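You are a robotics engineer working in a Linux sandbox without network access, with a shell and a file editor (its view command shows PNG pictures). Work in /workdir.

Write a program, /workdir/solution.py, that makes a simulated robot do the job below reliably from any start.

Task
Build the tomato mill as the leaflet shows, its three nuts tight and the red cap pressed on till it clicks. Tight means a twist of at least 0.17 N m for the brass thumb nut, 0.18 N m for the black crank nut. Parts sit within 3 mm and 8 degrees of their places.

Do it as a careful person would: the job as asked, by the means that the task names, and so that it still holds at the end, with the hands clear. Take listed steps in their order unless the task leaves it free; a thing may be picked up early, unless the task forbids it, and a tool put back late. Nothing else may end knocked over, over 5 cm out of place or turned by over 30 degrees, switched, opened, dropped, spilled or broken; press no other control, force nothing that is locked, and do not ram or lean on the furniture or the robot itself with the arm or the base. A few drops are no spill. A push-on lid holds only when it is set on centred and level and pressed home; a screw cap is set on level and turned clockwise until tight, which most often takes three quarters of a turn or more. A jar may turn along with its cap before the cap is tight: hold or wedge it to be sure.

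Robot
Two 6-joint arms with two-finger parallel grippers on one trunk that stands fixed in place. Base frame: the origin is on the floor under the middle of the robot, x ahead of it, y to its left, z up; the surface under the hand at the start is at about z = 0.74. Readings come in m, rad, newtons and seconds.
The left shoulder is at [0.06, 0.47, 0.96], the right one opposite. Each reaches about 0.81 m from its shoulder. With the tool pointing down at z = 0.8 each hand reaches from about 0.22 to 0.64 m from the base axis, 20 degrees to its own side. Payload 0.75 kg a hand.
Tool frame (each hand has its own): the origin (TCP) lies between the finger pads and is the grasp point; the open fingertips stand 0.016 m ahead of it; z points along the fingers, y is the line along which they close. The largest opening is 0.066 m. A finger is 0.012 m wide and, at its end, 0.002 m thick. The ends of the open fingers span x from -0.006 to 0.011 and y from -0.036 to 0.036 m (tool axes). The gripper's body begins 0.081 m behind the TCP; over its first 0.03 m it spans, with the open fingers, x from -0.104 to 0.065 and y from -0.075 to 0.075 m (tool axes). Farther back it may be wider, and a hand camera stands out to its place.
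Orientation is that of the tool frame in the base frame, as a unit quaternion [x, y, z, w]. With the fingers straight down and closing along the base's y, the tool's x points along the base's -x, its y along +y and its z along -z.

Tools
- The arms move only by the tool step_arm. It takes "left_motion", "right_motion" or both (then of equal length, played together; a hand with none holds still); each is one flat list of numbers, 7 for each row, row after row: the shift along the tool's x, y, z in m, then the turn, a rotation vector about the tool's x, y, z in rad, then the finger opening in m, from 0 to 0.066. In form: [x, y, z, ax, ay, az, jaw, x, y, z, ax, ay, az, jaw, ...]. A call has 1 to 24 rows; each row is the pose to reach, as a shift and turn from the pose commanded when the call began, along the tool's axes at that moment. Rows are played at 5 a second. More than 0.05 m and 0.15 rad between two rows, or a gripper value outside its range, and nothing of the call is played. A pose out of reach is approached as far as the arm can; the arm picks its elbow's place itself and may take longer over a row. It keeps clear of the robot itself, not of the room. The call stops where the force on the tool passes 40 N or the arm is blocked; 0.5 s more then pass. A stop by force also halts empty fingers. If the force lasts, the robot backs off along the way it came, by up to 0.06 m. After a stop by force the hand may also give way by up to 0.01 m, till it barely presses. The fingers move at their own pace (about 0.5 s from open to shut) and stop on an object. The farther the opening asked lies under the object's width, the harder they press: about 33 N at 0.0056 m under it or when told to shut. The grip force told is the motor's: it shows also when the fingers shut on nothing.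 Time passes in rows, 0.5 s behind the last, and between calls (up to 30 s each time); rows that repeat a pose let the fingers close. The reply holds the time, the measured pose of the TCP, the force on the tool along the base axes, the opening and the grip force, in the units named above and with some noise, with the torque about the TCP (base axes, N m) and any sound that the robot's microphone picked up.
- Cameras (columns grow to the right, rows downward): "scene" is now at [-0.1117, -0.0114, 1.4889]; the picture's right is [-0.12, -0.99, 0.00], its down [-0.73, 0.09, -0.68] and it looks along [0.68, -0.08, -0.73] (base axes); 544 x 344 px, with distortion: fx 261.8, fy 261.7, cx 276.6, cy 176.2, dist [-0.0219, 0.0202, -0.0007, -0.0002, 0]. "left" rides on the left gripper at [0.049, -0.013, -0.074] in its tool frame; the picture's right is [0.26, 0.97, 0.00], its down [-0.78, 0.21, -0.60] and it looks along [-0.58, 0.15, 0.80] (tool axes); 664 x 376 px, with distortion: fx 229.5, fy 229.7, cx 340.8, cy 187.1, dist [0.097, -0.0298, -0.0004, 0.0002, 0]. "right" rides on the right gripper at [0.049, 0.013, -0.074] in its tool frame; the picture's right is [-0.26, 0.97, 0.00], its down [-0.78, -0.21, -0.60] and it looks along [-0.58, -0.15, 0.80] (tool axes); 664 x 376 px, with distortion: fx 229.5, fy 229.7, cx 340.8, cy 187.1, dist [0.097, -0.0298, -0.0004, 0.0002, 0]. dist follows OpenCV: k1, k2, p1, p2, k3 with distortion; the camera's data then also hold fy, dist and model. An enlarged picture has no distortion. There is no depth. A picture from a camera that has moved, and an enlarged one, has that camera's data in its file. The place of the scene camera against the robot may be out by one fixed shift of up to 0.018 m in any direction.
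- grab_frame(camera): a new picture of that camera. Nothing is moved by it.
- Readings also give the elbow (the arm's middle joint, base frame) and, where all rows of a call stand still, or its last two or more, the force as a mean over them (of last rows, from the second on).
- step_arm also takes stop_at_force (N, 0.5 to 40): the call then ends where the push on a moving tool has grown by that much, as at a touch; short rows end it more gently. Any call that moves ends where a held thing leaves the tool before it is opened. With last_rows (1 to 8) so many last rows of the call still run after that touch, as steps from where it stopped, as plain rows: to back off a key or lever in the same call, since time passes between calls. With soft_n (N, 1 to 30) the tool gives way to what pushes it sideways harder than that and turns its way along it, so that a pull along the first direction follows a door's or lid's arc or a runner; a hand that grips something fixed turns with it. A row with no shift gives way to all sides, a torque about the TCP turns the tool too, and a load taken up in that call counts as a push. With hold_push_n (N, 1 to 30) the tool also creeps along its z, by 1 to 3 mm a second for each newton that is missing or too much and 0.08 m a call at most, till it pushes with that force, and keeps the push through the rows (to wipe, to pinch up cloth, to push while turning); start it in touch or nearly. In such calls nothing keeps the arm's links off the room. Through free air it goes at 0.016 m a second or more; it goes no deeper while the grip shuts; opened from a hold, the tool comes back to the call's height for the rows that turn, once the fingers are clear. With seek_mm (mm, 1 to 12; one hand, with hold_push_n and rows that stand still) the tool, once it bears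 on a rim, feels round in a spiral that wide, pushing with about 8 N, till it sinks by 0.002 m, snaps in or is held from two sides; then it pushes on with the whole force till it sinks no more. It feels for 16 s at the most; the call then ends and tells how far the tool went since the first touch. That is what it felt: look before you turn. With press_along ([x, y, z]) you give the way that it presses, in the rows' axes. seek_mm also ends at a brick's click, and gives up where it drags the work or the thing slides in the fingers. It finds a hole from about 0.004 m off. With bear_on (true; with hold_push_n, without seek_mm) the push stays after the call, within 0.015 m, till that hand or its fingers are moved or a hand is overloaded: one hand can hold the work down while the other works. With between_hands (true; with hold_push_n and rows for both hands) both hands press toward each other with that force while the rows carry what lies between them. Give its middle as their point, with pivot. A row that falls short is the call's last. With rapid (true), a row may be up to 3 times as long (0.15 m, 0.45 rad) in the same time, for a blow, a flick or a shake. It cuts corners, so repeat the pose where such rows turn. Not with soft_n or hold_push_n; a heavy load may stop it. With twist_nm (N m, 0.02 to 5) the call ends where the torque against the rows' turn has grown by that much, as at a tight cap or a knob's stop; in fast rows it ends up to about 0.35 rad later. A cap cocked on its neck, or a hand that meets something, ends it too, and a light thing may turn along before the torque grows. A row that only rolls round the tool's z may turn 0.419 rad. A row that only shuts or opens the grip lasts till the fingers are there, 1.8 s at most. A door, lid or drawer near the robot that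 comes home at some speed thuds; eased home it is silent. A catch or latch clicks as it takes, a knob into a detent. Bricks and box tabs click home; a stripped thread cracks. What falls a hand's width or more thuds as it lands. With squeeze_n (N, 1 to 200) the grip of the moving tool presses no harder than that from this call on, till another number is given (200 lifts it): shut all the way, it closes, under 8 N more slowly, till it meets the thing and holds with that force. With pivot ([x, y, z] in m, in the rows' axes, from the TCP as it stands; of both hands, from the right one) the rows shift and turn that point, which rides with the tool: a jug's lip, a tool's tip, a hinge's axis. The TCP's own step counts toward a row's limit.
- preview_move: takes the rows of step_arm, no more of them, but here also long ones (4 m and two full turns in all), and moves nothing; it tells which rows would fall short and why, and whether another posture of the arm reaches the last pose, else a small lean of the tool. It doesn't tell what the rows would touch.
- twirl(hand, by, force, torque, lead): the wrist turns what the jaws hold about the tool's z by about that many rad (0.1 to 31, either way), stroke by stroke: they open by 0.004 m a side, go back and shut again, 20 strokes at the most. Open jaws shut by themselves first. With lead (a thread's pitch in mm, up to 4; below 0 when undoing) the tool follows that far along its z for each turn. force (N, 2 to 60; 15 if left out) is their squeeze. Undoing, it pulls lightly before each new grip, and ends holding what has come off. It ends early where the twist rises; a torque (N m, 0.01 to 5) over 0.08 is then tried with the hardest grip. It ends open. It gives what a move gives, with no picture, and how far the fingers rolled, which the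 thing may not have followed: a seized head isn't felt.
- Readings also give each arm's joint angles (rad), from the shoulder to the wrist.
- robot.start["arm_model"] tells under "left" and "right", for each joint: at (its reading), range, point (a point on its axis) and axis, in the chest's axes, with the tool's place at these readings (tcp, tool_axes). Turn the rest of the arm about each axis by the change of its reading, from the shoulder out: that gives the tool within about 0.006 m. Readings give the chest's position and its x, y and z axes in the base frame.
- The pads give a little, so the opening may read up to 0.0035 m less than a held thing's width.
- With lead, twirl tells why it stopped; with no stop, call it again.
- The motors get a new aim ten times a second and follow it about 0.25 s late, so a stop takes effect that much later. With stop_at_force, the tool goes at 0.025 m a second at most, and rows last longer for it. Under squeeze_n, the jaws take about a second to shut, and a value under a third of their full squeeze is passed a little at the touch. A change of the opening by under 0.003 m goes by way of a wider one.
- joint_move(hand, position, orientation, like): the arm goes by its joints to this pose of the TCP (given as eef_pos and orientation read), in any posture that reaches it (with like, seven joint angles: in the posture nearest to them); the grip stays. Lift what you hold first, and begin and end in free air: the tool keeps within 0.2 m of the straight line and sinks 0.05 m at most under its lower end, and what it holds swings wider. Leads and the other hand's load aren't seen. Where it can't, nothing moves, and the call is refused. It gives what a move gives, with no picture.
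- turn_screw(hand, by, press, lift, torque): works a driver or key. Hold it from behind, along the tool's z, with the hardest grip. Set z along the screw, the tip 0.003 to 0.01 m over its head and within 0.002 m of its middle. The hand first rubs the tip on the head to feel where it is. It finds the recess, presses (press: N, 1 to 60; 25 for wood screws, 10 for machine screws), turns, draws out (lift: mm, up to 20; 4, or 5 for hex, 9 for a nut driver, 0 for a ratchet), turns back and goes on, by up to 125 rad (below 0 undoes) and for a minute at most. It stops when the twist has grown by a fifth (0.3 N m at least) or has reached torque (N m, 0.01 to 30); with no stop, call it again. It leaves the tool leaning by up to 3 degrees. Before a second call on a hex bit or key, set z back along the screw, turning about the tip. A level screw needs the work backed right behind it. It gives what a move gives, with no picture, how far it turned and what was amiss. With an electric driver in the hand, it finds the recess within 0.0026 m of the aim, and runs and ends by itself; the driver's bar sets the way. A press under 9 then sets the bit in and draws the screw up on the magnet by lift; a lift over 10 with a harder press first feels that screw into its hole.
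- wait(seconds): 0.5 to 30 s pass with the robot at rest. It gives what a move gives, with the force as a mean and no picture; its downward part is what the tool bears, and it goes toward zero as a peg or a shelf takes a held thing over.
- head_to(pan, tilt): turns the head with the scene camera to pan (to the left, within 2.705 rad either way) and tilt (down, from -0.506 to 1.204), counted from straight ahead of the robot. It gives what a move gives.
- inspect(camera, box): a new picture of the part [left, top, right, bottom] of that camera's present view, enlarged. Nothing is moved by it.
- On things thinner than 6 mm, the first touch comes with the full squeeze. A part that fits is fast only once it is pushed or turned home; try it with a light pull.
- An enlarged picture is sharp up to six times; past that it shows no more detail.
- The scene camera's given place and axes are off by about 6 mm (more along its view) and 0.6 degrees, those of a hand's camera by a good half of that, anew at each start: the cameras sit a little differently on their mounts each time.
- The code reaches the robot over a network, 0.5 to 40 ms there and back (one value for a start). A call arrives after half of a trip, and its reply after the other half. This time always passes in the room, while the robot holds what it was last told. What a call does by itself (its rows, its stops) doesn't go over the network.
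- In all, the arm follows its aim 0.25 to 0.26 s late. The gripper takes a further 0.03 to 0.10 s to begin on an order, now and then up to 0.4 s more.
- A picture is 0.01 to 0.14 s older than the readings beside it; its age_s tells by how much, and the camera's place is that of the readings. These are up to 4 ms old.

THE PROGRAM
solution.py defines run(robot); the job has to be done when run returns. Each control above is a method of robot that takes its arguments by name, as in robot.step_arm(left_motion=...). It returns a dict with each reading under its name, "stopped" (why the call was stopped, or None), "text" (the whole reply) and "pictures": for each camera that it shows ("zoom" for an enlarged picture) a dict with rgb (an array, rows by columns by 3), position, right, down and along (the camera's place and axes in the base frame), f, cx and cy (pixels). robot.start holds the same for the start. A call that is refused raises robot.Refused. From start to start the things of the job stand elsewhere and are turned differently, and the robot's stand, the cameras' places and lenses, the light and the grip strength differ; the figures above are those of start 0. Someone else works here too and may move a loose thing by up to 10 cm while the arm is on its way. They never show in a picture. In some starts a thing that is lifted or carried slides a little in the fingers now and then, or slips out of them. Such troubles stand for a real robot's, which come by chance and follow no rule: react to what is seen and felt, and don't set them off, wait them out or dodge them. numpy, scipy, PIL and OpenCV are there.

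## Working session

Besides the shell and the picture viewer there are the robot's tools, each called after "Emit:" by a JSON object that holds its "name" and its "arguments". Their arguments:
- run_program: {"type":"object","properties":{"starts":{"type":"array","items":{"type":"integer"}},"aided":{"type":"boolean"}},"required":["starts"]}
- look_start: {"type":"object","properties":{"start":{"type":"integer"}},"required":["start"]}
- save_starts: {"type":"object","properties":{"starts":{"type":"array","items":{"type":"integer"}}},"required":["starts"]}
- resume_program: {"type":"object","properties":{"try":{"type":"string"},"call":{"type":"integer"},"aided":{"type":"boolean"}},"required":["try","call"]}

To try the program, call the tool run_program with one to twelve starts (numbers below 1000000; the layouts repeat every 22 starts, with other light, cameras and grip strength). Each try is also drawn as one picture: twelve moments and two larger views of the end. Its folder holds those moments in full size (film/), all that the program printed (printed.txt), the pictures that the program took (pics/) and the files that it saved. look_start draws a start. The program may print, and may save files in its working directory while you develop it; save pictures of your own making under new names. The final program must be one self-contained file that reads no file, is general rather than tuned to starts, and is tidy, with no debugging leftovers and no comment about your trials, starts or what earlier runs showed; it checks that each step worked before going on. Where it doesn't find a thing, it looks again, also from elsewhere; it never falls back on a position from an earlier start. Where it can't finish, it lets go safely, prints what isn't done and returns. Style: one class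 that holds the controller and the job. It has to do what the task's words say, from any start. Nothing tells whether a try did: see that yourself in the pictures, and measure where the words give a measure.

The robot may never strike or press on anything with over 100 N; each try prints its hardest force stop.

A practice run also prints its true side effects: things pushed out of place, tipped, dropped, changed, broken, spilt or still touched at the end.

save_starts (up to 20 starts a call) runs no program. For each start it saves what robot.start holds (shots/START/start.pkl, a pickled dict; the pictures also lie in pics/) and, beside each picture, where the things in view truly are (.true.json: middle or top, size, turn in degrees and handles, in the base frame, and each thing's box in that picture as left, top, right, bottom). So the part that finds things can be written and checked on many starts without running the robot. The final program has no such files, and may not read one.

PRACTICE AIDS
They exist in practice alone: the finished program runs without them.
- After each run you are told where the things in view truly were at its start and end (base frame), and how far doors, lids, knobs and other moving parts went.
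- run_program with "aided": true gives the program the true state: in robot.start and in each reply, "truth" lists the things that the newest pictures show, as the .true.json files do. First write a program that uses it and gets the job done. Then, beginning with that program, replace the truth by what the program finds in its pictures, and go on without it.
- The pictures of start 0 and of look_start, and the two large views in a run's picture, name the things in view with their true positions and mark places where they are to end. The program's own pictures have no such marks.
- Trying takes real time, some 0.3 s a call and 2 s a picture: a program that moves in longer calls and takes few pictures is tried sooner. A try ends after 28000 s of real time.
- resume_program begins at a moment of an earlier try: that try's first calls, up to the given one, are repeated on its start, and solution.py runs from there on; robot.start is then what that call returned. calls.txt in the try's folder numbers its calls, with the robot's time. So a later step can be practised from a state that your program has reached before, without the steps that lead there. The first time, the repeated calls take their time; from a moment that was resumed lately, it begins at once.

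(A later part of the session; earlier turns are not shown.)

```bash
cd /workdir; cat src/c_vision.py src/e_tables.py src/f_find.py
```

```text
# ---------------------------------------------------------------- pictures
# A body is a pair of a shape and its pose. Screens are bodies that only hide others.

def make_picture(rgb, f, centre, eye):
    """An undistorted picture; eye is the camera's pose in the frame that bodies are given in."""
    log = np.log(cv2.GaussianBlur(rgb.astype(np.float32), (0, 0), 0.8) + 14)
    grey = log.mean(axis=2, keepdims=True)
    return SimpleNamespace(rgb=rgb, f=f, centre=np.array(centre), eye=eye, size=np.array(rgb.shape[1::-1]),
                           image=grey + 2.0 * cv2.GaussianBlur(log - grey, (0, 0), 0.7), half=None, field=None)


def halved(picture):
    if picture.half is None:
        picture.half = make_picture(cv2.pyrDown(picture.rgb), picture.f / 2, picture.centre / 2, None)
    picture.half.eye = picture.eye
    return picture.half


def project(picture, P):
    C = apply(inv(picture.eye), P)
    return picture.centre + picture.f * C[..., :2] / np.maximum(C[..., 2:], 1e-4), C[..., 2]


def on_plane(picture, uv, z):
    """Where the rays through the pixels uv meet the level plane at height z."""
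    ray = ((np.asarray(uv) - picture.centre) / picture.f) @ picture.eye[:3, :2].T + picture.eye[:3, 2]
    return picture.eye[:3, 3] + ray * (z - picture.eye[2, 3]) / np.minimum(ray[..., 2:], -1e-3)


def outline(picture, bodies, screens=(), pixels=5.0, margin=3):
    """The bodies' visible edge points: in space, in the picture, and their normals there."""
    eye, found = picture.eye[:3, 3], []
    for shape, T in bodies:
        local = apply(inv(T), eye)
        depth = max(0.05, min(norm(P[0] - local) for P, _ in shape.curves))
        P, tangent = edges(shape, local, pixels * depth / picture.f)
        found.append((apply(T, P), tangent @ T[:3, :3].T))
    P, tangent = (np.vstack(x) for x in zip(*found))
    uv, depth = project(picture, P)
    along = (project(picture, P + 1e-4 * tangent)[0] - uv) * depth[:, None] / (1e-4 * picture.f)
    keep = (depth > 0.02) & np.all((uv > margin) & (uv < picture.size - 1 - margin), axis=1) & (norm(along) > 0.25)
    for group, slack in ((bodies, 0.2 * MM), (screens, -1.0 * MM)):
        for shape, T in group:
            if keep.any():
                keep[keep] = ~hidden(shape, apply(inv(T), P[keep]), apply(inv(T), eye), slack)
    return P[keep], uv[keep], unit(along[keep])[:, ::-1] * [1, -1]


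def steps_across(picture, uv, normal, reach=7):
    """Strength and sub-pixel offset of the picture's edges along each normal."""
    s = np.arange(-reach - 2, reach + 3)
    line, side = uv[:, None] + s[:, None] * normal[:, None], (normal[:, ::-1] * [1, -1])[:, None]
    profile = sum(cv2.remap(picture.image, (line + k * side).astype(np.float32), None, cv2.INTER_LINEAR,
                            borderMode=cv2.BORDER_REPLICATE) for k in (-1.5, 0, 1.5)) / 3
    slope = norm(profile[:, 2:] - profile[:, :-2])
    a, b, c = slope[:, :-2], slope[:, 1:-1], slope[:, 2:]
    peak, strength = (b > a) & (b >= c), np.maximum(b - 0.035, 0)
    offset = s[2:-2] + np.where(peak, 0.5 * (a - c) / np.minimum(a - 2 * b + c, -1e-9), 0)
    return np.where(peak, strength / (strength + 0.1), 0), offset


Fit = namedtuple('Fit', 'move information share count')


def fit(pictures, bodies, pivot, prior, screens=(), reaches=(6, 4, 3, 2), start=np.zeros(6)):
    """Moves the bodies as one, about the pivot, till their edges meet those of the pictures.

    prior is the covariance of the move. share tells how many of the count edge points were met."""
    move, stiffness = np.array(start, float), np.linalg.inv(prior)
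    for reach in reaches:
        moved, terms = [(shape, nudged(T, move, pivot)) for shape, T in bodies], []
        scale = 2 ** max(0, int(np.ceil(np.log2(reach / 6))))
        for picture in pictures:
            for _ in range(scale.bit_length() - 1):
                picture = halved(picture)
            P, uv, normal = outline(picture, moved, screens)
            if len(P) >= 4:
                C = apply(inv(picture.eye), P)
                slope = np.c_[normal, -(normal * C[:, :2]).sum(1) / C[:, 2]] * (picture.f / C[:, 2:])
                slope = slope @ picture.eye[:3, :3].T
                terms.append((np.c_[slope, np.cross(P - pivot - move[:3], slope)], *steps_across(picture, uv, normal)))
        if not terms:
            if scale > 1:
                continue
            return Fit(np.zeros(6), np.zeros((6, 6)), 0.0, 0)
        J, strength, offset = (np.vstack(x) for x in zip(*terms))
        step, each = np.zeros(6), np.arange(len(J))
        for width in reach / scale * np.array([1.0, 0.8, 0.6, 0.5, 0.5]):
            miss = offset - (J @ step)[:, None]
            score = strength * np.exp(-0.5 * (miss / width) ** 2)
            best = each, score.argmax(axis=1)
            weight = score[best] / (1 + (miss[best] / width) ** 2)
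            information = J.T @ (J * weight[:, None])
            step = np.linalg.solve(information + stiffness, J.T @ (weight * offset[best]) - stiffness @ move)
        move = np.r_[move[:3] + step[:3], rotvec(rot(step[3:]) @ rot(move[3:]))]
    met = (np.abs(miss[best]) < np.maximum(1.2, 0.27 * MM * norm(J[:, :3]))) & (strength[best] > 0.2)
    return Fit(move, information, float(met.mean()), len(J))


def directions(picture):
    """The picture's edge directions as doubled angles, saturating with contrast."""
    if picture.field is None:
        gx, gy = (cv2.Sobel(picture.image, cv2.CV_32F, i, 1 - i, scale=0.25) for i in (1, 0))
        xx, yy, xy = (gx * gx).sum(2), (gy * gy).sum(2), (gx * gy).sum(2)
        picture.field = cv2.GaussianBlur(np.dstack([xx - yy, 2 * xy]) / (xx + yy + 0.15 ** 2)[..., None], (0, 0), 1.0)
    return picture.field


def doubled(normal):
    return np.c_[normal[:, 0] ** 2 - normal[:, 1] ** 2, 2 * normal[:, 0] * normal[:, 1]]


def agreement(picture, bodies, screens=(), fewest=8):
    """How well the picture's edges run along the bodies' outline, from -1 to 1."""
    _, uv, normal = outline(picture, bodies, screens, pixels=2.5)
    u, v = np.round(uv).astype(int).T
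    return float((directions(picture)[v, u] * doubled(normal)).sum() / max(len(uv), fewest))


def slide(picture, bodies, reach, screens=(), count=3):
    """The best scores and shifts, in pixels and within reach, of the bodies' outline over the picture."""
    uv, scale = outline(picture, bodies, margin=-reach)[1], 1
    while len(uv) and np.ptp(uv, axis=0).max() / scale > 130 and scale < 4:
        picture, scale = halved(picture), 2 * scale
    reach = int(reach / scale) + 1
    _, uv, normal = outline(picture, bodies, screens, pixels=2.5, margin=-reach // 2)
    if len(uv) < 4:
        return []
    cell, pad = np.round(uv).astype(int), 2 * reach + 2
    low = cell.min(axis=0)
    template = np.zeros((*(np.ptp(cell, axis=0) + 1)[::-1], 2), np.float32)
    np.add.at(template, (cell[:, 1] - low[1], cell[:, 0] - low[0]), doubled(normal) / len(uv))
    u, v = low + pad - reach
    window = np.pad(directions(picture), ((pad, pad), (pad, pad), (0, 0)))[
        v:v + template.shape[0] + 2 * reach, u:u + template.shape[1] + 2 * reach]
    score = cv2.matchTemplate(window, template, cv2.TM_CCORR)
    v, u = np.nonzero(score >= cv2.dilate(score, np.ones((5, 5), np.uint8)))
    return [(score[v[i], u[i]], (np.array([u[i], v[i]]) - reach) * scale) for i in np.argsort(-score[v, u])[:count]]


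def surprise(found, prior):
    return found.move @ np.linalg.solve(prior, found.move)


def merit(found, prior):
    return found.share - 0.003 * surprise(found, prior)


def match(picture, bodies, pivot, prior, screens=(), count=3):
    """Like fit, but first searches the picture as far as the prior allows."""
    uv, depth = project(picture, pivot)
    gain = np.c_[np.eye(2), -(uv - picture.centre) / picture.f] @ picture.eye[:3, :3].T * picture.f / max(depth, 0.02)
    blur = gain @ prior[:3, :3] @ gain.T + np.eye(2)
    reach = min(3.0 * np.sqrt(np.linalg.eigvalsh(blur)[1]), 150)
    starts = [np.zeros(2)] + [by for _, by in slide(picture, bodies, int(reach), screens, count)] * bool(reach > 5)
    size = max(norm(apply(T, P) - pivot).max() for shape, T in bodies for P, _ in shape.curves)
    swing = 2.5 * np.sqrt(np.trace(prior[3:, 3:])) * size * picture.f / max(depth, 0.02)
    reaches = [(5, 4, 3, 2, 2)] + [(r, r / 2, r / 2, 6, 4, 3, 2, 2) for r in (12, 24, 48) if r < 1.5 * swing]
    fits = [fit([picture], bodies, pivot, prior, screens, steps, prior[:, :3] @ gain.T @ np.linalg.solve(blur, by))
            for by in starts for steps in reaches]
    return max(fits, key=lambda found: merit(found, prior))


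# ---------------------------------------------------------------- what is known beforehand

PARTS = {'stand': 'stand', 'bowl': 'bowl', 'hopper': 'hopper', 'sieve': 'sieve', 'rotor': 'rotor',
         'bridge': 'bridge', 'first brass nut': 'brass', 'second brass nut': 'brass', 'crank': 'crank',
         'black nut': 'black', 'grip': 'grip', 'cap': 'cap'}

# turn: the angle after which a part looks the same again, 0 for a round one; weight in N.
Kind = namedtuple('Kind', 'radius half_width height middle turn weight colour')
KINDS = {
    'stand': Kind(0.122, 0.068, 0.158, 0.0, np.pi, 0.0, 'green'),
    'bowl': Kind(0.061, 0.061, 0.052, 0.0, 0.0, 2.0, 'red'),
    'hopper': Kind(0.107, 0.074, 0.066, 0.0, np.pi, 2.0, 'grey'),
    'sieve': Kind(0.047, 0.047, 0.020, 0.0, 0.0, 0.7, 'grey'),
    'rotor': Kind(0.045, 0.045, 0.092, 0.0, np.pi / 2, 0.8, 'grey'),
    'bridge': Kind(0.107, 0.014, 0.010, 0.0, np.pi, 1.0, 'green'),
    'crank': Kind(0.041, 0.011, 0.055, 0.028, 2 * np.pi, 0.5, 'green'),
    'grip': Kind(0.013, 0.013, 0.036, 0.0, 0.0, 0.1, 'brown'),
    'brass': Kind(0.013, 0.013, 0.013, 0.0, 0.0, 0.2, 'yellow'),
    'black': Kind(0.014, 0.014, 0.014, 0.0, 0.0, 0.1, 'black'),
    'cap': Kind(0.009, 0.009, 0.014, 0.0, 0.0, 0.05, 'red'),
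}

# How the small parts can topple, and where they are then taken: a point and the width there, in mm.
SIDEWAYS, UPSIDE_DOWN = rot_y(np.pi / 2), rot_y(np.pi)
FALLS = {'brass': [SIDEWAYS, UPSIDE_DOWN], 'black': [SIDEWAYS, UPSIDE_DOWN], 'cap': [SIDEWAYS, UPSIDE_DOWN],
         'grip': [SIDEWAYS], 'crank': [rot_y(1.72) @ rot_z(s * np.pi / 2) for s in (1, -1)],
         'rotor': [rot_y(1.92) @ rot_z(np.pi / 4 - 0.37)]}
WAISTS = {'brass': ((0, 0, 8.8), 24.9), 'black': ((0, 0, 8.8), 27.5), 'cap': ((0, 0, 8.6), 17.3),
          'grip': ((0, 0, 21), 25), 'crank': ((PIN, 0, 32), 8.9), 'rotor': ((0, 0, 60), 10.8)}

# Ranges of redness, blueness and brightness, as logarithms against the table's wood.
COLOURS = {
    'green': ((-9, -0.25), (-9, 9), (-9, 9)),
    'red': ((0.36, 9), (-0.05, 9), (-9, 9)),
    'yellow': ((-0.1, 0.4), (-9, -0.38), (-9, 9)),
    'grey': ((-0.25, -0.02), (0.09, 9), (-0.9, 0.15)),
    'brown': ((0.1, 0.6), (-0.4, 0.2), (-9, -0.85)),
    'black': ((-0.25, 0.08), (0.05, 9), (-9, -0.65)),
    'wood': ((-0.07, 0.07), (-0.12, 0.12), (-0.4, 0.3)),
    'white': ((-0.25, -0.04), (0.12, 9), (-0.35, 9)),
}
TABLE_AREA = np.array([[0.19, -0.72], [0.76, 0.68]])

# An arm's errors: joint offsets, joint flex per N m, shifts of its base and its tip, and a local rest.
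ERROR_GROUPS = (6, 12, 15, 18)
ARM_DOUBT = np.diag(np.r_[np.radians([1, 1, 1, 2.5, 2.5, 2.5]), np.radians([0, 0.15, 0.3, 0.6, 0.6, 0]), [2 * MM] * 6,
                          [1.0 * MM] * 3, np.radians([0.18] * 3)] ** 2)
POSTURE_SCALE = np.array([1.0, 1.0, 1.0, 0.7, 0.7, 0.4])
HEAD_DOUBT = spread(10, 10, 10, 0.7, 0.7, 0.7)

# How far beyond a joint's reading its aim must lie: per N m of load, at rest, and against the friction.
DRIVE = np.array([[-13, 0, 4.5], [-2.7, 0, 3.3], [-3, 0, 3.4], [-14.5, 0, 0.6], [-11, 0, 0.6], [-20, -6, 0]]) * 1e-3
DRIVE_DOUBT = np.array([[0, 1, 1.5], [0.6, 2, 0.7], [0.6, 2, 0.7], [2, 1.5, 0], [2, 1.5, 0], [0, 2, 0]]) * 1e-3
DRIVE_DRIFT, DRIVE_NOISE = np.diag([0, 0.9e-3, 0.05e-3]) ** 2, 2e-3
SHOULDER, WRIST, FLICK = np.eye(6)[1], np.arange(6) > 2, 0.026 * np.eye(6)[5]
FINE = np.array([0.3 * MM, 0.3 * MM, 0.6 * MM, 0.007, 0.007, 0.006])

# Where the right hand looks over the table from (the left one mirrors it): place, tilt, roll, lean.
SURVEY = [((0.28, -0.40, 1.03), 0.35, -0.4, 0.3), ((0.50, -0.36, 1.06), 0.1, -1.9, 0.0),
          ((0.56, -0.21, 1.08), 0.5, -2.6, 0.0), ((0.40, -0.20, 1.04), -0.1, -0.6, -0.4),
          ((0.32, -0.08, 1.04), 0.05, 0.9, 0.0), ((0.46, -0.04, 1.07), 0.5, 2.3, 0.2),
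          ((0.34, -0.24, 1.06), 0.1, 0.3, 0.3)]
PARKED = np.array([-0.05, -0.55, 2.1, 0.0, 1.55, 0.0])


SHAPE_DOUBT = spread(0.2, 0.2, 0.3, 0.2, 0.2, 0.2)
HELD_DOUBTS = [spread(0.7, 0.4, 0.5, 0.4, 0.6, 0.4), spread(2, 0.6, 2, 3, 5, 2), spread(6, 1, 6, 8, 15, 5)]
TABLE_SLIP, MILL_SLIP, CRANK_TURN = spread(12, 12, 0, 0, 0, 8), spread(4, 4, 0, 0, 0, 2.5), spread(0, 0, 0, 0, 0, 9)
SEAT_DOUBT, LOOSE_DOUBT = spread(0.7, 0.7, 0.7, 0.5, 0.5, 1), spread(2, 2, 4, 3, 3, 5)
THREAD_DOUBTS = [spread(0.2, 0.2, 0.4, 0.2, 0.2, 0), spread(2, 2, 2, 1, 1, 0)]
CRANKED = ('crank', 'black', 'grip', 'cap')
PADS = np.array([0, 0, 9 * MM])
LEAST_SHARE, LEAST_SCORE = 0.5, 0.35
TOUCH, BEARING, LEAD, WAIST_LEAD = 4.0, 8.0, 0.011, 0.095
PITCH, TIGHT, CRANK_PLAY = 1.0 * MM, 0.26, 0.16
ROLLS, NUT_OPENING, NUT_GRASP = np.linspace(-2.7, 2.7, 19), 0.038, 0.0205
RAISED = np.array([0, -0.08, 1.46, 0, 1.6, 0])

# Where each part goes, in mm: the part that it is placed by and its place on that one; the heights above that
# place at which it is clear of the mill, first meets something and counts as in; how far to the side it may then
# seem to be; the points that have to mate.
Seat = namedtuple('Seat', 'support place clear entry floor aside points', defaults=(6, [(0, 0, 0)]))
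HOLES = np.array([(STUD, 0, 0), (-STUD, 0, 0)])
SEATS = {
    'bowl': Seat('stand', (0, 0, 14), 50, 4, 2.5, 1.5),
    'hopper': Seat('stand', (0, 0, 72.3), 60, 22.4, 3, points=HOLES + (0, 0, 63.3)),
    'sieve': Seat('hopper', (0, 0, 2.9), 85, 9, 2.5),
    'rotor': Seat('sieve', (0, 0, 4.1), 85, 16, 2.5, 15),
    'bridge': Seat('stand', (0, 0, 138.5), 55, 19.5, 3, points=HOLES),
    'first brass nut': Seat('stand', (STUD, 0, 147.7), 35, 10.3, 8.3),
    'second brass nut': Seat('stand', (-STUD, 0, 147.7), 35, 10.3, 8.3),
    'crank': Seat('rotor', (0, 0, 71.9), 45, 20.1, 2.5),
    'black nut': Seat('rotor', (0, 0, 80.7), 35, 11.3, 9.3),
    'grip': Seat('crank', (PIN, 0, 8.8), 65, 46.1, 2.5),
    'cap': Seat('crank', (PIN, 0, 45.6), 30, 9.3, 3),
}


def built_place(name):
    """Where a part belongs in the stand's frame, with the crank along its x."""
    return np.array(SEATS[name].place) * MM + built_place(SEATS[name].support) if name in SEATS else np.zeros(3)


def workability(sites):
    """The reach that is to spare, for one or many poses of the stand.

    Each nut needs one arm straight above it, and the other arm has to get at the crank."""
    ranges = np.array([[norm((sites @ [x * MM, 0, 0, 1])[..., :2] - shoulder(hand)[:2]) for hand in SIDE]
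                       for x in (0, STUD, -STUD)])
    return np.minimum(0.552 - ranges.min(axis=1).max(axis=0), 0.70 - ranges[0].max(axis=0))


# ---------------------------------------------------------------- finding things on the table

Find = namedtuple('Find', 'pose score fit picture')


def ground(picture, stride=1):
    """The point of the table's plane behind each pixel."""
    v, u = np.indices(picture.size[::-1])[:, ::stride, ::stride]
    return on_plane(picture, np.dstack([u, v]), TABLE)


def over_table(P):
    return np.all((P[..., :2] > TABLE_AREA[0]) & (P[..., :2] < TABLE_AREA[1]), axis=-1)


def covered(picture, bodies):
    """The pixels in and right beside the bodies."""
    P = ground(picture, 3)
    mask = np.zeros(P.shape[:2], bool)
    for shape, T in bodies:
        mask |= hidden(shape, apply(inv(T), P.reshape(-1, 3) - MM * Z), apply(inv(T), picture.eye[:3, 3]),
                       -MM).reshape(mask.shape)
    mask = cv2.dilate(mask.astype(np.uint8), np.ones((3, 3), np.uint8))
    return cv2.resize(mask, None, fx=3, fy=3, interpolation=cv2.INTER_NEAREST)[:picture.size[1], :picture.size[0]] > 0


def sort_colours(picture):
    """Gives a picture a mask for each colour, and one of the table's pixels that nothing known explains."""
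    picture.unexplained = over_table(ground(picture)) & ~covered(picture, picture.screens)
    log = np.log(cv2.GaussianBlur(picture.rgb.astype(np.float32), (0, 0), 1.0) + 8)
    log -= np.median(log[picture.unexplained], axis=0) if picture.unexplained.any() else 0
    tints = (log[..., 0] - log[..., 1], log[..., 2] - log[..., 1], log[..., 1])
    picture.colours = {name: np.all([(low < tint) & (tint < high) for tint, (low, high) in zip(tints, ranges)], axis=0)
                       for name, ranges in COLOURS.items()}


def patches(pictures, kind):
    """Places where a part's colour gathers, the strongest first."""
    found = []
    for picture in pictures:
        scale = picture.f / project(picture, on_plane(picture, picture.size / 2, TABLE))[1]
        mask = (picture.colours[kind.colour] & picture.unexplained).astype(np.float32)
        width = max(1.5, 0.22 * kind.radius * scale)
        density, around = (cv2.GaussianBlur(cv2.pyrDown(mask), (0, 0), k * width) for k in (1, 2.5))
        density -= around * (2.0 if kind.radius < 0.02 else 0.0)
        for v, u in np.argwhere((density > 0.025) & (density >= cv2.dilate(density, np.ones((5, 5), np.uint8)))):
            uv = 2.0 * np.array([u, v])
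            room = min(*uv, *(picture.size - uv)) / (kind.radius * scale + 10)
            found.append((density[v, u] * min(room, 1), picture, on_plane(picture, uv, TABLE + 0.015)))
    return sorted(found, key=lambda patch: -patch[0])


def sweep(picture, name, point, rest, count):
    """The likeliest poses near a point for a kind of part that lies on the table in the given way."""
    kind, found = KINDS[name], []
    period, centre = kind.turn if abs(rest[2, 2]) > 0.99 else 2 * np.pi, middle_of(name, rest)
    reach = int((0.6 * kind.radius + 0.5 * min(kind.height, 0.05) + 0.006) * picture.f / project(picture, point)[1])
    middle = np.r_[point[:2], TABLE + centre[2] * 2 / 3]
    for yaw in np.arange(0, period, 0.07 if kind.radius > 0.1 else 0.2) if period else [0.0]:
        T = shift([*point[:2], TABLE]) @ spin(yaw) @ shift(-centre * [1, 1, 0]) @ rest
        for score, by in slide(picture, [(SHAPES[name], T)], min(reach, 120), picture.screens, 1):
            found.append((score, shift(on_plane(picture, project(picture, middle)[0] + by, middle[2]) - middle) @ T))
    poses = []
    for _, T in sorted(found, key=lambda pair: -pair[0]):
        if all(norm(twist(T, other) * [30, 30, 0, 0, 0, 2]) > 1 for other in poses):
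            poses.append(T)
    return poses[:count]


def refine(picture, name, T):
    """A part's pose on the table near T, how well the picture agrees with it, and the last fit."""
    shape = SHAPES[name]
    turns = np.arange(-16, 17) * 0.035 if KINDS[name].turn or abs(T[2, 2]) < 0.99 else [0.0]
    for prior in spread(8, 8, 0.3, 0.3, 0.3, 6), spread(3, 3, 1.5, 1, 1, 3):
        T = max((nudged(T, np.r_[0, 0, 0, 0, 0, a], middle_of(name, T)) for a in turns),
                key=lambda turned: agreement(picture, [(shape, turned)], picture.screens))
        found = match(picture, [(shape, T)], T[:3, 3], prior, picture.screens, 1)
        T = nudged(T, found.move)
    shown, whole = outline(picture, [(shape, T)], picture.screens), outline(picture, [(shape, T)], margin=-1000)
    score = agreement(picture, [(shape, T)], picture.screens) * min(1.0, 1.3 * len(shown[0]) / max(len(whole[0]), 1))
    return Find(T, score, found, picture)


def recognise(picture, name, guess):
    """The find of a part in a close picture, near a pose but whichever way it lies; None if it is not there."""
    poses = [T for rest in rests(name) for T in sweep(picture, name, middle_of(name, guess), rest, 2)] + [guess]
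    poses += [nudged(T, np.r_[0, 0, 0, 0, 0, np.pi], middle_of(name, T)) for T in poses if abs(T[2, 2]) < 0.1]
    finds = [find for find in (refine(picture, name, T) for T in poses)
             if find.score > LEAST_SCORE and find.fit.share > LEAST_SHARE]
    return max(finds, key=lambda find: find.fit.count * (find.fit.share + find.score - 0.8), default=None)


def spot(pictures, name, ways):
    """The best find of a kind of part in colour-sorted pictures, lying in one of the given ways."""
    tried, best = [], Find(None, 0.0, None, None)
    for _, picture, point in patches(pictures, KINDS[name]):
        if len(tried) == 10 or best.score > 0.5:
            break
        if all(norm(point - other) > 0.4 * KINDS[name].radius + 0.004 for other in tried):
            tried.append(point)
            finds = [refine(picture, name, T) for rest in ways for T in sweep(picture, name, point, rest, 2)]
            best = max([best] + finds, key=lambda find: find.score)
    return best


def table_top(picture):
    """The lines that bound the table: the hull of the large patches of its wood."""
    P = ground(picture)
    wood = picture.colours['wood'] & (P[..., 0] > 0.15) & (P[..., 0] < 0.75) & (np.abs(P[..., 1]) < 1)
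    labels = cv2.connectedComponents(cv2.morphologyEx(wood.astype(np.uint8), cv2.MORPH_OPEN, np.ones((3, 3))))[1]
    areas = np.bincount(labels.ravel(), labels.ravel() > 0)
    return ConvexHull(P[areas[labels] > 0.1 * areas.max()][:, :2]).equations


def leaflet_block(picture):
    """The standing leaflet as an obstacle: a slab behind the lower edge of the white patch at the back."""
    P = ground(picture)
    white = picture.colours['white'] & (P[..., 0] > 0.62) & (P[..., 0] < 1.1) & (np.abs(P[..., 1]) < 0.75)
    white = cv2.morphologyEx(white.astype(np.uint8), cv2.MORPH_CLOSE, np.ones((5, 5), np.uint8))
    count, labels, stats, _ = cv2.connectedComponentsWithStats(cv2.morphologyEx(white, cv2.MORPH_OPEN, np.ones((7, 7))))
    ends = np.array([[0.71, -0.7], [0.71, 0.7]])
    if count > 1:
        sheet = labels == 1 + stats[1:, cv2.CC_STAT_AREA].argmax()
        hull = cv2.convexHull(P[sheet][:, :2].astype(np.float32))[:, 0]
        hull = cv2.approxPolyDP(hull, 0.012, True)[:, 0]
        sides = [np.array(side) for side in zip(hull, np.roll(hull, 1, axis=0)) if abs(side[0][1] - side[1][1]) > 0.2]
        ends = min(sides, key=lambda side: side[:, 0].mean(), default=ends)
    along = unit(ends[1] - ends[0])
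    ends = ends + np.outer([-0.02, 0.02], along)
    corners = np.vstack([ends - [0.005, 0], ends + [0.1, 0]]) / MM
    return block(np.vstack([at_height(corners, TABLE / MM), at_height(corners + [50, 0], TABLE / MM + 280)]))
```

```bash
cd /workdir; cat src/g_class.py src/j_move.py
```

```text
# ---------------------------------------------------------------- the controller and the job

class Trouble(Exception):
    """A step did not go as it should."""


class Hopeless(Trouble):
    """A thorough search has come to nothing."""


class Astray(Trouble):
    """A part is not where it was thought to be."""

    def __init__(self, part, how):
        super().__init__('the %s %s' % (part.name, how))
        self.part = part


class MillBuilder:
    """Drives the arms, keeps the estimate of the scene, and builds the mill step by step."""

    def __init__(self, robot):
        self.robot = robot
        self.covariance = np.zeros((0, 0))
        self.head = SimpleNamespace(error=np.zeros(6), slot=self.new_slot(HEAD_DOUBT))
        self.arms = {hand: SimpleNamespace(
            q=None, aim=None, jaw=OPEN, opening=OPEN, force=None, twist=None, held=None,
            mount=camera_mount(hand), error=np.zeros(len(ARM_DOUBT)), slot=self.new_slot(ARM_DOUBT),
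            looked_from=np.zeros(6), drive=DRIVE.copy(),
            drive_doubt=np.array([np.diag(row ** 2) for row in DRIVE_DOUBT]))
            for hand in SIDE}
        self.parts = {name: SimpleNamespace(
            name=name, kind=kind, shape=SHAPES[kind], pose=None, slot=self.new_slot(np.eye(6)),
            hand=None, in_hand=None, source=None, fitter=None, mounted=False, visited=[])
            for name, kind in PARTS.items()}
        self.furniture, self.table, self.deck_margin = [DECK], None, MM
        self.worker, self.sound = 'right', ''
        self.lenses, self.undone = robot.start['pictures'], [*SEATS, 'last turn of the crank']
        self.read(robot.start)
        for arm in self.arms.values():
            arm.aim = arm.q

    # ------------------------------------------------------------ the estimate

    def new_slot(self, doubt):
        first = len(self.covariance)
        self.covariance = np.pad(self.covariance, (0, len(doubt)))
        self.covariance[first:, first:] = doubt
        return slice(first, first + len(doubt))

    def forget(self, slot, doubt):
        self.covariance[slot], self.covariance[:, slot] = 0, 0
        self.covariance[slot, slot] = doubt

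    def read(self, reply):
        """Takes in a reply's readings; the tool's pose is told more finely than the joint angles."""
        weights = np.array([6, 6, 6, 1, 1, 1.0])
        for hand, arm in self.arms.items():
            q = np.delete(np.array(reply[hand + '_joint angles']), 2)
            told = pose(Rotation.from_quat(reply[hand + '_orientation']).as_matrix(), reply[hand + '_eef_pos'])
            J = jacobian(hand, q) * weights[:, None]
            arm.q = q + np.linalg.solve(J.T @ J + np.eye(6), J.T @ (weights * twist(forward(hand, q), told)))
            arm.opening, arm.force = reply[hand + '_opening'], np.array(reply[hand + '_contact_force'])
            arm.twist = -told[:3, 2] @ reply[hand + '_ft_torque']
        self.sound = reply.get('heard') or self.sound
        self.carry()
        return reply

    def carry(self):
        """Lets the held parts follow their hands."""
        for hand, arm in self.arms.items():
            if arm.held:
                arm.held.pose = self.tool(hand) @ arm.held.in_hand

    def loads(self, hand, q, push=np.zeros(3)):
        held = self.arms[hand].held
        return joint_loads(hand, q, -push - (KINDS[held.kind].weight * Z if held else 0))

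    def tool(self, hand, q=None):
        """The true pose of the tool at the joint readings q, or as it stands."""
        arm = self.arms[hand]
        q = arm.q if q is None else q
        offsets, flex, base, tip, local = np.split(arm.error, ERROR_GROUPS)
        return nudged(shift(base) @ forward(hand, q + offsets + flex * self.loads(hand, q)) @ shift(tip), local)

    def joints(self, hand, T):
        """The joint readings at which the tool truly has the pose T; None if it cannot get there."""
        offsets, flex, base, tip, local = np.split(self.arms[hand].error, ERROR_GROUPS)
        true = inverse(hand, shift(-base) @ nudged(T, -local) @ shift(-tip))
        if np.isnan(true).any():
            return None
        q = true - offsets - flex * self.loads(hand, true - offsets)
        q = true - offsets - flex * self.loads(hand, q)
        q[5] = wrap(q[5])
        return q if np.all((q > JOINT_LOW) & (q < JOINT_HIGH)) else None

    def snap(self, camera, point=None, radius=None):
        """A picture, of the whole view or enlarged about a point of the room."""
        native = self.lenses[camera]
        size = np.array(native['rgb'].shape[1::-1])
        middle, half = size / 2, size / 2
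        if point is not None:
            seen = apply(inv(self.head.pose if camera == 'scene' else self.tool(camera) @ self.arms[camera].mount),
                         point)
            depth = max(seen[2], 0.03)
            slope = np.clip(seen[:2] / depth, -1.4, 1.4)
            slope *= 1 + native['dist'][0] * (slope @ slope) + native['dist'][1] * (slope @ slope) ** 2
            half = size / size[1] * np.clip(native['f'] * radius / depth, size[1] / 12, size[1] / 2)
            middle = np.clip(native['f'] * slope + [native['cx'], native['cy']], half, size - half)
        box = [int(round(value)) for value in (*(middle - half), *(middle + half))]
        shot = self.robot.inspect(camera=camera, box=box)['pictures']['zoom']
        picture = make_picture(shot['rgb'], shot['f'], (shot['cx'], shot['cy']), None)
        picture.camera, picture.arms = camera, {hand: (arm.q, arm.opening) for hand, arm in self.arms.items()}
        if camera == 'scene':
            axes = Rotation.from_matrix(np.c_[shot['right'], shot['down'], shot['along']]).as_matrix()
            self.head.pose = picture.told = pose(axes, shot['position'])
            self.covariance[self.head.slot, self.head.slot] += HEAD_DOUBT / 1000
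        return self.placed(picture)

    def placed(self, picture):
        """Gives a picture its camera's pose and its screens as they are estimated now."""
        picture.screens = []
        for hand, (q, opening) in picture.arms.items():
            picture.screens.append((fingers(opening), self.tool(hand, q)))
            if hand == picture.camera:
                picture.eye = self.tool(hand, q) @ self.arms[hand].mount
            else:
                picture.screens.append((Shape(balls=[self.balls(hand, q, opening)[2 * len(FINGER_BALLS):]]), np.eye(4)))
        if picture.camera == 'scene':
            picture.eye = nudged(picture.told, self.head.error)
        return picture

    def arm_columns(self, hand, q, pivot):
        """How each error of an arm moves its tool about the pivot."""
        # What the model of the arm leaves unexplained holds only near the posture in which it was seen.
        arm = self.arms[hand]
        local, kept = slice(arm.slot.stop - 6, arm.slot.stop), np.exp(-norm((q - arm.looked_from) * POSTURE_SCALE))
        arm.looked_from = q
        arm.error[-6:] *= kept
        self.covariance[local] *= kept
        self.covariance[:, local] *= kept
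        self.covariance[local, local] += (1 - kept ** 2) * ARM_DOUBT[-6:, -6:]
        self.carry()
        T, J = self.tool(hand, q), jacobian(hand, q + arm.error[:6])
        return lever(T[:3, 3], pivot) @ np.c_[J, J * self.loads(hand, q), np.eye(6, 3), np.eye(6, 3) @ T[:3, :3], np.eye(6)]

    def sensitivity(self, picture, pivot, part=None):
        """How each error of the estimate moves a part, about the pivot, against a picture's camera.

        A held part's own error is a move about the pads, in the tool's axes."""
        H = np.zeros((6, len(self.covariance)))
        if part and part.hand:
            H[:, self.arms[part.hand].slot] = self.arm_columns(part.hand, picture.arms[part.hand][0], pivot)
            T = self.tool(part.hand)
            H[:, part.slot] = lever(apply(T, PADS), pivot) @ np.kron(np.eye(2), T[:3, :3])
        elif part:
            H[:, part.slot] = lever(part.pose[:3, 3], pivot)
        if picture.camera == 'scene':
            picture.eye = nudged(picture.told, self.head.error)
            H[:, self.head.slot] = -lever(picture.eye[:3, 3], pivot)
        else:
            H[:, self.arms[picture.camera].slot] -= self.arm_columns(picture.camera, picture.arms[picture.camera][0], pivot)
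            self.placed(picture)
        return H

    def absorb(self, H, prior, found):
        """The Kalman update for a fit that was made with this prior."""
        gain = self.covariance @ H.T @ np.linalg.inv(prior)
        self.covariance -= gain @ (prior - np.linalg.inv(np.linalg.inv(prior) + found.information)) @ gain.T
        self.covariance = (self.covariance + self.covariance.T) / 2
        change = gain @ found.move
        for owner in (self.head, *self.arms.values()):
            owner.error += change[owner.slot]
        for part in self.parts.values():
            if part.hand:
                part.in_hand = nudged(part.in_hand, change[part.slot], PADS)
            elif part.pose is not None:
                part.pose = nudged(part.pose, change[part.slot])
        self.carry()

    def lying(self):
        """The parts whose place is known and that no hand holds."""
        return [part for part in self.parts.values() if part.pose is not None and not part.hand]

    def loose(self):
        """The parts on the table that are still to be mounted."""
        return [part for part in self.lying() if not part.mounted and part.kind != 'stand']

    def built(self, *kinds):
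        """The parts of the mill so far, or those of some kinds."""
        return [part for part in self.lying() if part.mounted and (part.kind in kinds or not kinds)]


    # ------------------------------------------------------------ moving

    def drive_terms(self, hand, q, way, push=np.zeros(3)):
        loads = self.loads(hand, q, push)
        return np.c_[loads, np.ones(6), way * (1 + 0.36 * np.abs(loads))]

    def aim_for(self, hand, q, way, push=np.zeros(3)):
        """The aim that brings the joints to the readings q: it lies beyond by the sag and the friction."""
        return q + (self.drive_terms(hand, q, way, push) * self.arms[hand].drive).sum(axis=1)

    def send(self, hand, aims, **options):
        """Plays one row for each aim of the joints."""
        arm = self.arms[hand]
        for i in range(0, len(aims), 24):
            back = inv(forward(hand, arm.aim))
            steps = [back @ forward(hand, aim) for aim in aims[i:i + 24]]
            rows = [float(value) for T in steps for value in (*T[:3, 3], *rotvec(T[:3, :3]), arm.jaw)]
            try:
                reply = self.read(self.robot.step_arm(**{hand + '_motion': rows}, **options))
            except self.robot.Refused as refusal:
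                raise Trouble('the %s arm refused to move: %s' % (hand, refusal))
            arm.aim = arm.q if reply['stopped'] else aims[i:i + 24][-1]
            if reply['stopped']:
                break
        return reply

    def lead(self, hand, aims, free=False):
        """Goes through aims in rows that are short enough. In free air a flick of the roll frees the wrist at the end."""
        rows = [self.arms[hand].aim]
        for aim in aims + ([aims[-1] - FLICK, aims[-1] + FLICK, aims[-1]] if free else []):
            step = twist(forward(hand, rows[-1]), forward(hand, aim))
            rows += list(np.linspace(rows[-1], aim, int(max(norm(step[:3]) / 0.046, norm(step[3:]) / 0.14)) + 2)[1:])
        return self.send(hand, rows[1:])

    def play(self, hand, path, free=True):
        """Leads a hand through a list of joint readings."""
        arm = self.arms[hand]
        first, steps = arm.q, np.diff([arm.q] + path, axis=0)
        ways = np.sign(steps) * (np.abs(steps) > 2e-4)
        reply = self.lead(hand, [self.aim_for(hand, q, way) for q, way in zip(path, ways)], free)
        if free and not reply['stopped'] and arm.force[2] < BEARING:
            self.learn_drive(hand, ways[-1], np.abs(arm.q - first) < 4e-4)
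        return reply

    def learn_drive(self, hand, way, stuck):
        """Refines the sag and friction of the wrist and of each moved joint from how far they lie short of their aim."""
        arm = self.arms[hand]
        terms, lag = self.drive_terms(hand, arm.q, way), arm.aim - arm.q + way * stuck * ~WRIST * 1.5e-3
        for j in np.flatnonzero(WRIST | (way != 0)):
            doubt = arm.drive_doubt[j] + DRIVE_DRIFT
            gain = doubt @ terms[j] / (terms[j] @ doubt @ terms[j] + DRIVE_NOISE ** 2)
            arm.drive[j] += gain * np.clip(lag[j] - terms[j] @ arm.drive[j], -0.008, 0.008)
            arm.drive_doubt[j] = doubt - np.outer(gain, terms[j] @ doubt)
        arm.drive[:, 2] = np.clip(arm.drive[:, 2], 0, 0.012)

    def renew_aim(self, hand):
        """Sets the robot's command to the aim again; a touch or a limit may have shifted it unnoticed."""
        aim = self.arms[hand].aim
        T = forward(hand, aim)
        with suppress(self.robot.Refused):
            self.read(self.robot.joint_move(hand=hand, position=T[:3, 3].tolist(), like=np.insert(aim, 2, 0).tolist(),
                                            orientation=Rotation.from_matrix(T[:3, :3]).as_quat().tolist()))

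    def in_steps(self, hand, corners, pace):
        """Joint readings along straight joint moves between corners, with the tool at most pace apart."""
        path = []
        for a, b in zip(corners, corners[1:]):
            T = [forward(hand, q) for q in np.linspace(a, b, 4)]
            steps = np.array([twist(A, B) for A, B in zip(T, T[1:])])
            path += list(np.linspace(a, b, int(3 * max(norm(steps[:, :3]).max() / pace,
                                                       norm(steps[:, 3:]).max() / 0.13)) + 2)[1:])
        return path

    def unhindered(self, hand, reply):
        if reply['stopped']:
            raise Trouble('the %s arm was stopped: %s' % (hand, reply['stopped']))
        return reply

    def run_through(self, hand, path, free=True):
        """Plays a path that should meet nothing."""
        return self.unhindered(hand, self.play(hand, path, free))

    def follow(self, hand, corners):
        self.run_through(hand, self.in_steps(hand, corners, 0.025 if self.arms[hand].held else 0.04), False)
        self.renew_aim(hand)

    def reachable(self, hand, T):
        q = self.joints(hand, T)
        if q is None:
            raise Trouble('the %s arm cannot reach %s' % (hand, T[:3, 3].round(3)))
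        return q

    def travel(self, hand, goal):
        """Takes the tool to a pose by a planned way, with the other arm out of the way."""
        self.follow(hand, self.route(hand, self.reachable(hand, goal)))

    def park(self, hand):
        if np.abs(self.arms[hand].q - PARKED).max() > 0.1:
            self.follow(hand, self.route(hand, PARKED))

    def post_camera(self, hand, part, focus, least_dip):
        self.set_jaw(hand, OPEN)
        self.follow(hand, self.route(hand, self.choose_lookout(hand, part, focus, least_dip)))

    def line(self, hand, goal, pace):
        """Joint readings that lead the tool straight to a pose."""
        start = self.tool(hand)
        way = twist(start, goal)
        count = int(max(norm(way[:3]) / pace, norm(way[3:]) / 0.08)) + 1
        return [self.reachable(hand, nudged(start, way * (i + 1) / count)) for i in range(count)]

    def glide(self, hand, goal, pace=0.01, free=True):
        return self.run_through(hand, self.line(hand, goal, pace), free)

    def loosen(self, hand):
        """Rocks every joint a little, which teaches the controller their friction."""
        for sign in (1, 1, -1, -1, 1, -1):
            self.play(hand, [self.arms[hand].q + sign * 0.012 * np.array([1, 1, -1, 1, 1, 1])])

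    def miss(self, hand, goal, points):
        """How far the tool is off a goal, in units of the finest steps, and how the joints change that.

        It is counted at points given in the tool's frame, and as a turn."""
        T = self.tool(hand)
        A = np.vstack([lever(T[:3, 3], p)[:3] / FINE[:3, None] / len(points) ** 0.5 for p in apply(T, points)]
                      + [np.eye(6)[3:] / FINE[3:, None]])
        return A @ twist(T, goal), A @ jacobian(hand, self.arms[hand].q + self.arms[hand].error[:6])

    def correction(self, hand, goal, points):
        """Joint readings nearer to a goal; small errors are left to the wrist, which sticks the least."""
        miss, J = self.miss(hand, goal, points)
        options = []
        for large in product((0, 1), repeat=3):
            used = J * [*large, 1, 1, 1]
            step = np.linalg.solve(used.T @ used + 400 * np.eye(6), used.T @ miss)
            options.append((norm(miss - used @ step) ** 2 + 2.5 * sum(large), self.arms[hand].q + step))
        return min(options, key=lambda option: option[0])[1]

    def settle(self, hand, goal, slack, points=(PADS,), free=True):
        """Brings the tool to a nearby pose, within slack times the finest steps it can make."""
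        for tries in range(7):
            if np.abs(self.miss(hand, goal, points)[0]).max() < slack:
                return
            if free and self.arms[hand].force[2] > BEARING:
                goal = shift(MM * Z) @ goal
            if free and tries == 3:
                self.renew_aim(hand)
            self.run_through(hand, [self.correction(hand, goal, points)], free)

    def steer(self, hand, goals, points, step=np.zeros(6), free=False):
        """The aims of the large joints go on by a step, and the wrist leads the tool through nearby goals."""
        arm, aims = self.arms[hand], []
        last, gain = arm.q, 0.7 if len(goals) == 1 else 1.0
        for goal in goals:
            miss, J = self.miss(hand, goal, points)
            turn = np.linalg.solve(J[:, 3:].T @ J[:, 3:] + 400 * np.eye(3), J[:, 3:].T @ miss)
            q = arm.q + step + np.r_[0, 0, 0, gain * turn]
            aims.append(np.where(WRIST, self.aim_for(hand, q, np.clip((q - last) / 0.002, -1, 1)), arm.aim + step))
            last = q
        self.unhindered(hand, self.lead(hand, aims, free))
        if free:
            self.learn_drive(hand, np.zeros(6), False)

    def push_down(self, hand, q, push):
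        """Aims so that the tool, held up at the joint readings q, presses down with about this force."""
        way = np.sign(-jacobian(hand, q)[2].round(1))
        self.unhindered(hand, self.send(hand, [self.aim_for(hand, q, way, -push * Z)]))

    def relax(self, hand):
        """Takes the push out of an arm."""
        self.play(hand, [self.arms[hand].q], False)
        self.renew_aim(hand)

    def roll(self, hand, to, jaw, pace=0.41, **options):
        """Sets the fingers, then turns only the last joint, clockwise as the angle rises."""
        arm = self.arms[hand]
        arm.jaw, to = jaw, SIDE[hand] * to
        rolls = np.linspace(arm.aim[5], to, int(abs(to - arm.aim[5]) / pace) + 2)
        return self.send(hand, [np.r_[arm.aim[:5], roll] for roll in rolls], **options)

    def set_jaw(self, hand, opening):
        self.arms[hand].jaw = float(np.clip(opening, 0, OPEN))
        return self.send(hand, [self.arms[hand].aim])
```

```bash
cd /workdir; grep -v settle runs/037_start82/log.txt | awk '$1>=695 && $1<=765' | cut -c1-190; echo; grep -v settle runs/037_start74/log.txt | awk '$1>=555 && $1<=600' | cut -c1-190
```

```text
 696  966.6       see r crank 0.98/206 ; grip 0.89/38 0.9 4 -1.1 0 0 -0
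 698  968.0       see r crank 0.82/412 
 703  974.7       see r crank*2 0.59/147 -1.2 -5.6 5.5 16.9 -16.6 15.5
 703  974.7   -> T(0.2 right G(tilt 0.15))
 703  974.7   approach right [0. 0. 0.]
 704  976.4     ! stopped in row 1 (right hand): the held thing left the tool; the commanded pose is now the measured one []
 704  976.4     TROUBLE Trouble the right arm was stopped: stopped in row 1 (right hand): the held thing left the tool; the commanded pose is now the measured one
 704  976.4 back_off left
 704  976.4 back_off right
 708  978.7 see s stand 0.86/218 -0.5 0.1 1 0 -0 0; bowl 0.95/95 1.3 0.3 -2.2 -0 -0.1 0; hopper 0.94/265 1 -0.1 -1.1 -0 -0 -0; sieve 0.95/20 ; rotor 0.86/108 -1.7 -0.2 2.5 0 0 0; bridge 0.95
 708  978.7 regain crank
 713  982.9   examine crank
 717  992.0     EXAMINED crank ['0.83/226 a0.65', '0.52/255 a0.50', '0.45/208 a0.36', '0.38/204 a0.33', '0.48/222 a0.40', '0.33/187 a0.21', '0.83/226 a0.65'] [-0. -0.  1.]
 717  992.0     see r crank 0.83/226 
 717  992.0   -> True
 717  992.0 mount crank
 717  992.0   fetch crank
 717  992.0     pick crank right G(tilt 0.15)
 721 1001.8       see r crank*0 0.91/301 1.3 0.9 0.9 -0.1 -0.3 -0.1
 723 1004.2       see r crank 0.96/209 ; grip 0.89/38 -0.3 3.6 -0.6 0.1 0 0
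 725 1005.6       see r crank 0.83/417 
 729 1011.7       ! stopped in row 9 (right hand): the held thing left the tool; the commanded pose is now the measured one []
 729 1011.7       TROUBLE Trouble the right arm was stopped: stopped in row 9 (right hand): the held thing left the tool; the commanded pose is now the measured one
 729 1011.7 back_off left
 729 1011.7 back_off right
 733 1014.0 see s stand 0.86/220 -0.7 -0 1.3 0 -0 0; bowl 0.95/95 1.2 0.2 -2.2 -0 -0.1 0; hopper 0.94/262 1 -0.1 -1.3 -0 -0 -0; sieve 0.95/20 ; rotor 0.86/108 -1.8 -0.3 2.6 0 0 0; bridge 0.9
 733 1014.0 regain crank
 738 1018.7   examine crank
 742 1027.9     EXAMINED crank ['0.80/226 a0.64', '0.53/259 a0.50', '0.39/204 a0.33', '0.45/206 a0.36', '0.51/223 a0.40', '0.32/190 a0.20', '0.80/226 a0.64'] [0. 0. 1.]
 742 1027.9     see r crank 0.80/226 
 742 1027.9   -> True
 742 1027.9 mount crank
 742 1027.9   fetch crank
 742 1027.9     pick crank right G(tilt 0.15)
 746 1037.6       see r crank*0 0.94/303 0.7 0.9 0.8 -0.1 -0.3 -0
 748 1040.1       see r crank 0.96/208 ; grip 0.95/38 -0.1 3.4 -0.8 0 0 0
 750 1041.5       see r crank 0.82/416 
 755 1047.9       see r crank*0 0.83/331 
 755 1047.9   -> T(0.8 right G(tilt 0.15))
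 755 1047.9   approach right [0. 0. 0.]
 760 1058.0     see s stand 0.85/220 -0.8 -0.1 1.4 0 -0 0; bowl 0.97/95 1.1 0.2 -2.1 -0 -0.2 0; hopper 0.95/187 1.2 -0 -1.5 -0 -0 -0; sieve 0.95/19 ; rotor 0.87/100 -1.3 -0.2 1.8 0 0 0; brid
 763 1063.3     see l stand 0.87/15 0.8 0 0.5 -0.1 -0.1 0.1; bowl 0.94/49 ; hopper 0.92/383 ; rotor 0.65/62 0.7 0.7 1.2 0 0 0; bridge 0.85/205 0.9 1.1 0.6 -0 -0 -0.2; brass 0.82/39 -3.9 -4.1
 764 1063.3     see r hopper 0.99/144 -0.1 0.3 -1.4 -0.1 -0.1 -0; sieve 1.00/20 ; rotor 0.84/31 ; bridge 1.00/50 
 765 1063.3     see r crank*0 0.91/332 ; hopper 1.00/144 ; sieve 1.00/23 ; rotor 0.79/38 ; bridge 1.00/50 

 555  719.0   see r stand 0.94/202 ; bowl 0.91/121 0.6 0.9 -1.1 -0.1 -0 -0; hopper 0.86/242 1.1 0.7 -0.7 0.1 -0.2 0; sieve 0.91/22 ; rotor 0.83/145 0.8 0.6 -1 0.1 -0 0; bridge 0.91/219 
 555  719.0   SITS bridge off [-0.1 -0.8  0.2] tilt 0.9 yaw -0.3
 555  719.0 mount first brass nut
 555  719.0   fetch first brass nut
 555  719.0     pick first brass nut left G(tilt 0.00)
 561  730.2       see l brass*0 0.74/137 -0.6 -1.3 0.2 0.1 -0.1 0
 563  732.4       see l brass 0.69/52 0.2 -0 -0.9 0 -0 0
 565  733.9       see l brass 0.82/211 
 570  741.3       ! stopped in row 8 (left hand): the held thing left the tool; the commanded pose is now the measured one []
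 570  741.3       TROUBLE Trouble the left arm was stopped: stopped in row 8 (left hand): the held thing left the tool; the commanded pose is now the measured one
 570  741.3 back_off right
 570  741.3 back_off left
 574  744.1 see s stand 0.90/278 -1.2 0.3 1.7 0 -0 -0.1; bowl 0.86/103 0.6 -0.1 -1 -0 -0.1 0; hopper 0.92/266 1.5 -0.4 -1.5 0 -0.1 -0; sieve 0.84/19 -0.8 0.1 1.1 -0 0 -0; rotor 0.85/114 -2.3
 574  744.1 regain first brass nut
 579  748.6   examine first brass nut
 583  754.9     EXAMINED first brass nut ['0.81/137 a0.66', '0.65/139 a0.48', '0.39/217 a0.32', '0.42/211 a0.28', '0.82/135 a0.67', '0.44/211 a0.32', '0.62/139 a0.48'] [-0.  0.  1.]
 583  754.9     see l brass 0.86/135 1 -0.1 -2.5 0 0.2 -0
 583  754.9   -> True
 583  754.9 mount first brass nut
 583  754.9   fetch first brass nut
 583  754.9     pick first brass nut left G(tilt 0.00)
 587  760.2       see l brass*0 0.77/137 -1.4 -1.6 -0.3 0.1 -0.1 0
 589  762.4       see l brass 0.65/51 0.4 -0.3 -1.3 -0 -0 0
 591  763.8       see l brass 0.78/208 
 595  769.2       see l brass*0 0.68/179 
 595  769.2   -> T(0.9 left G(tilt 0.00))
 595  769.2   approach left [0. 0. 0.]
 600  778.6     see s stand 0.93/277 -0.9 0.2 1 -0.1 0 -0.1; bowl 0.85/103 0.9 -0.1 -1.4 -0 -0.1 0; hopper 0.93/185 ; sieve 0.74/19 -1.6 0.1 2.2 -0 0 -0; rotor 0.87/115 -2.6 -0 3.4 0.1 0 -0.
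```

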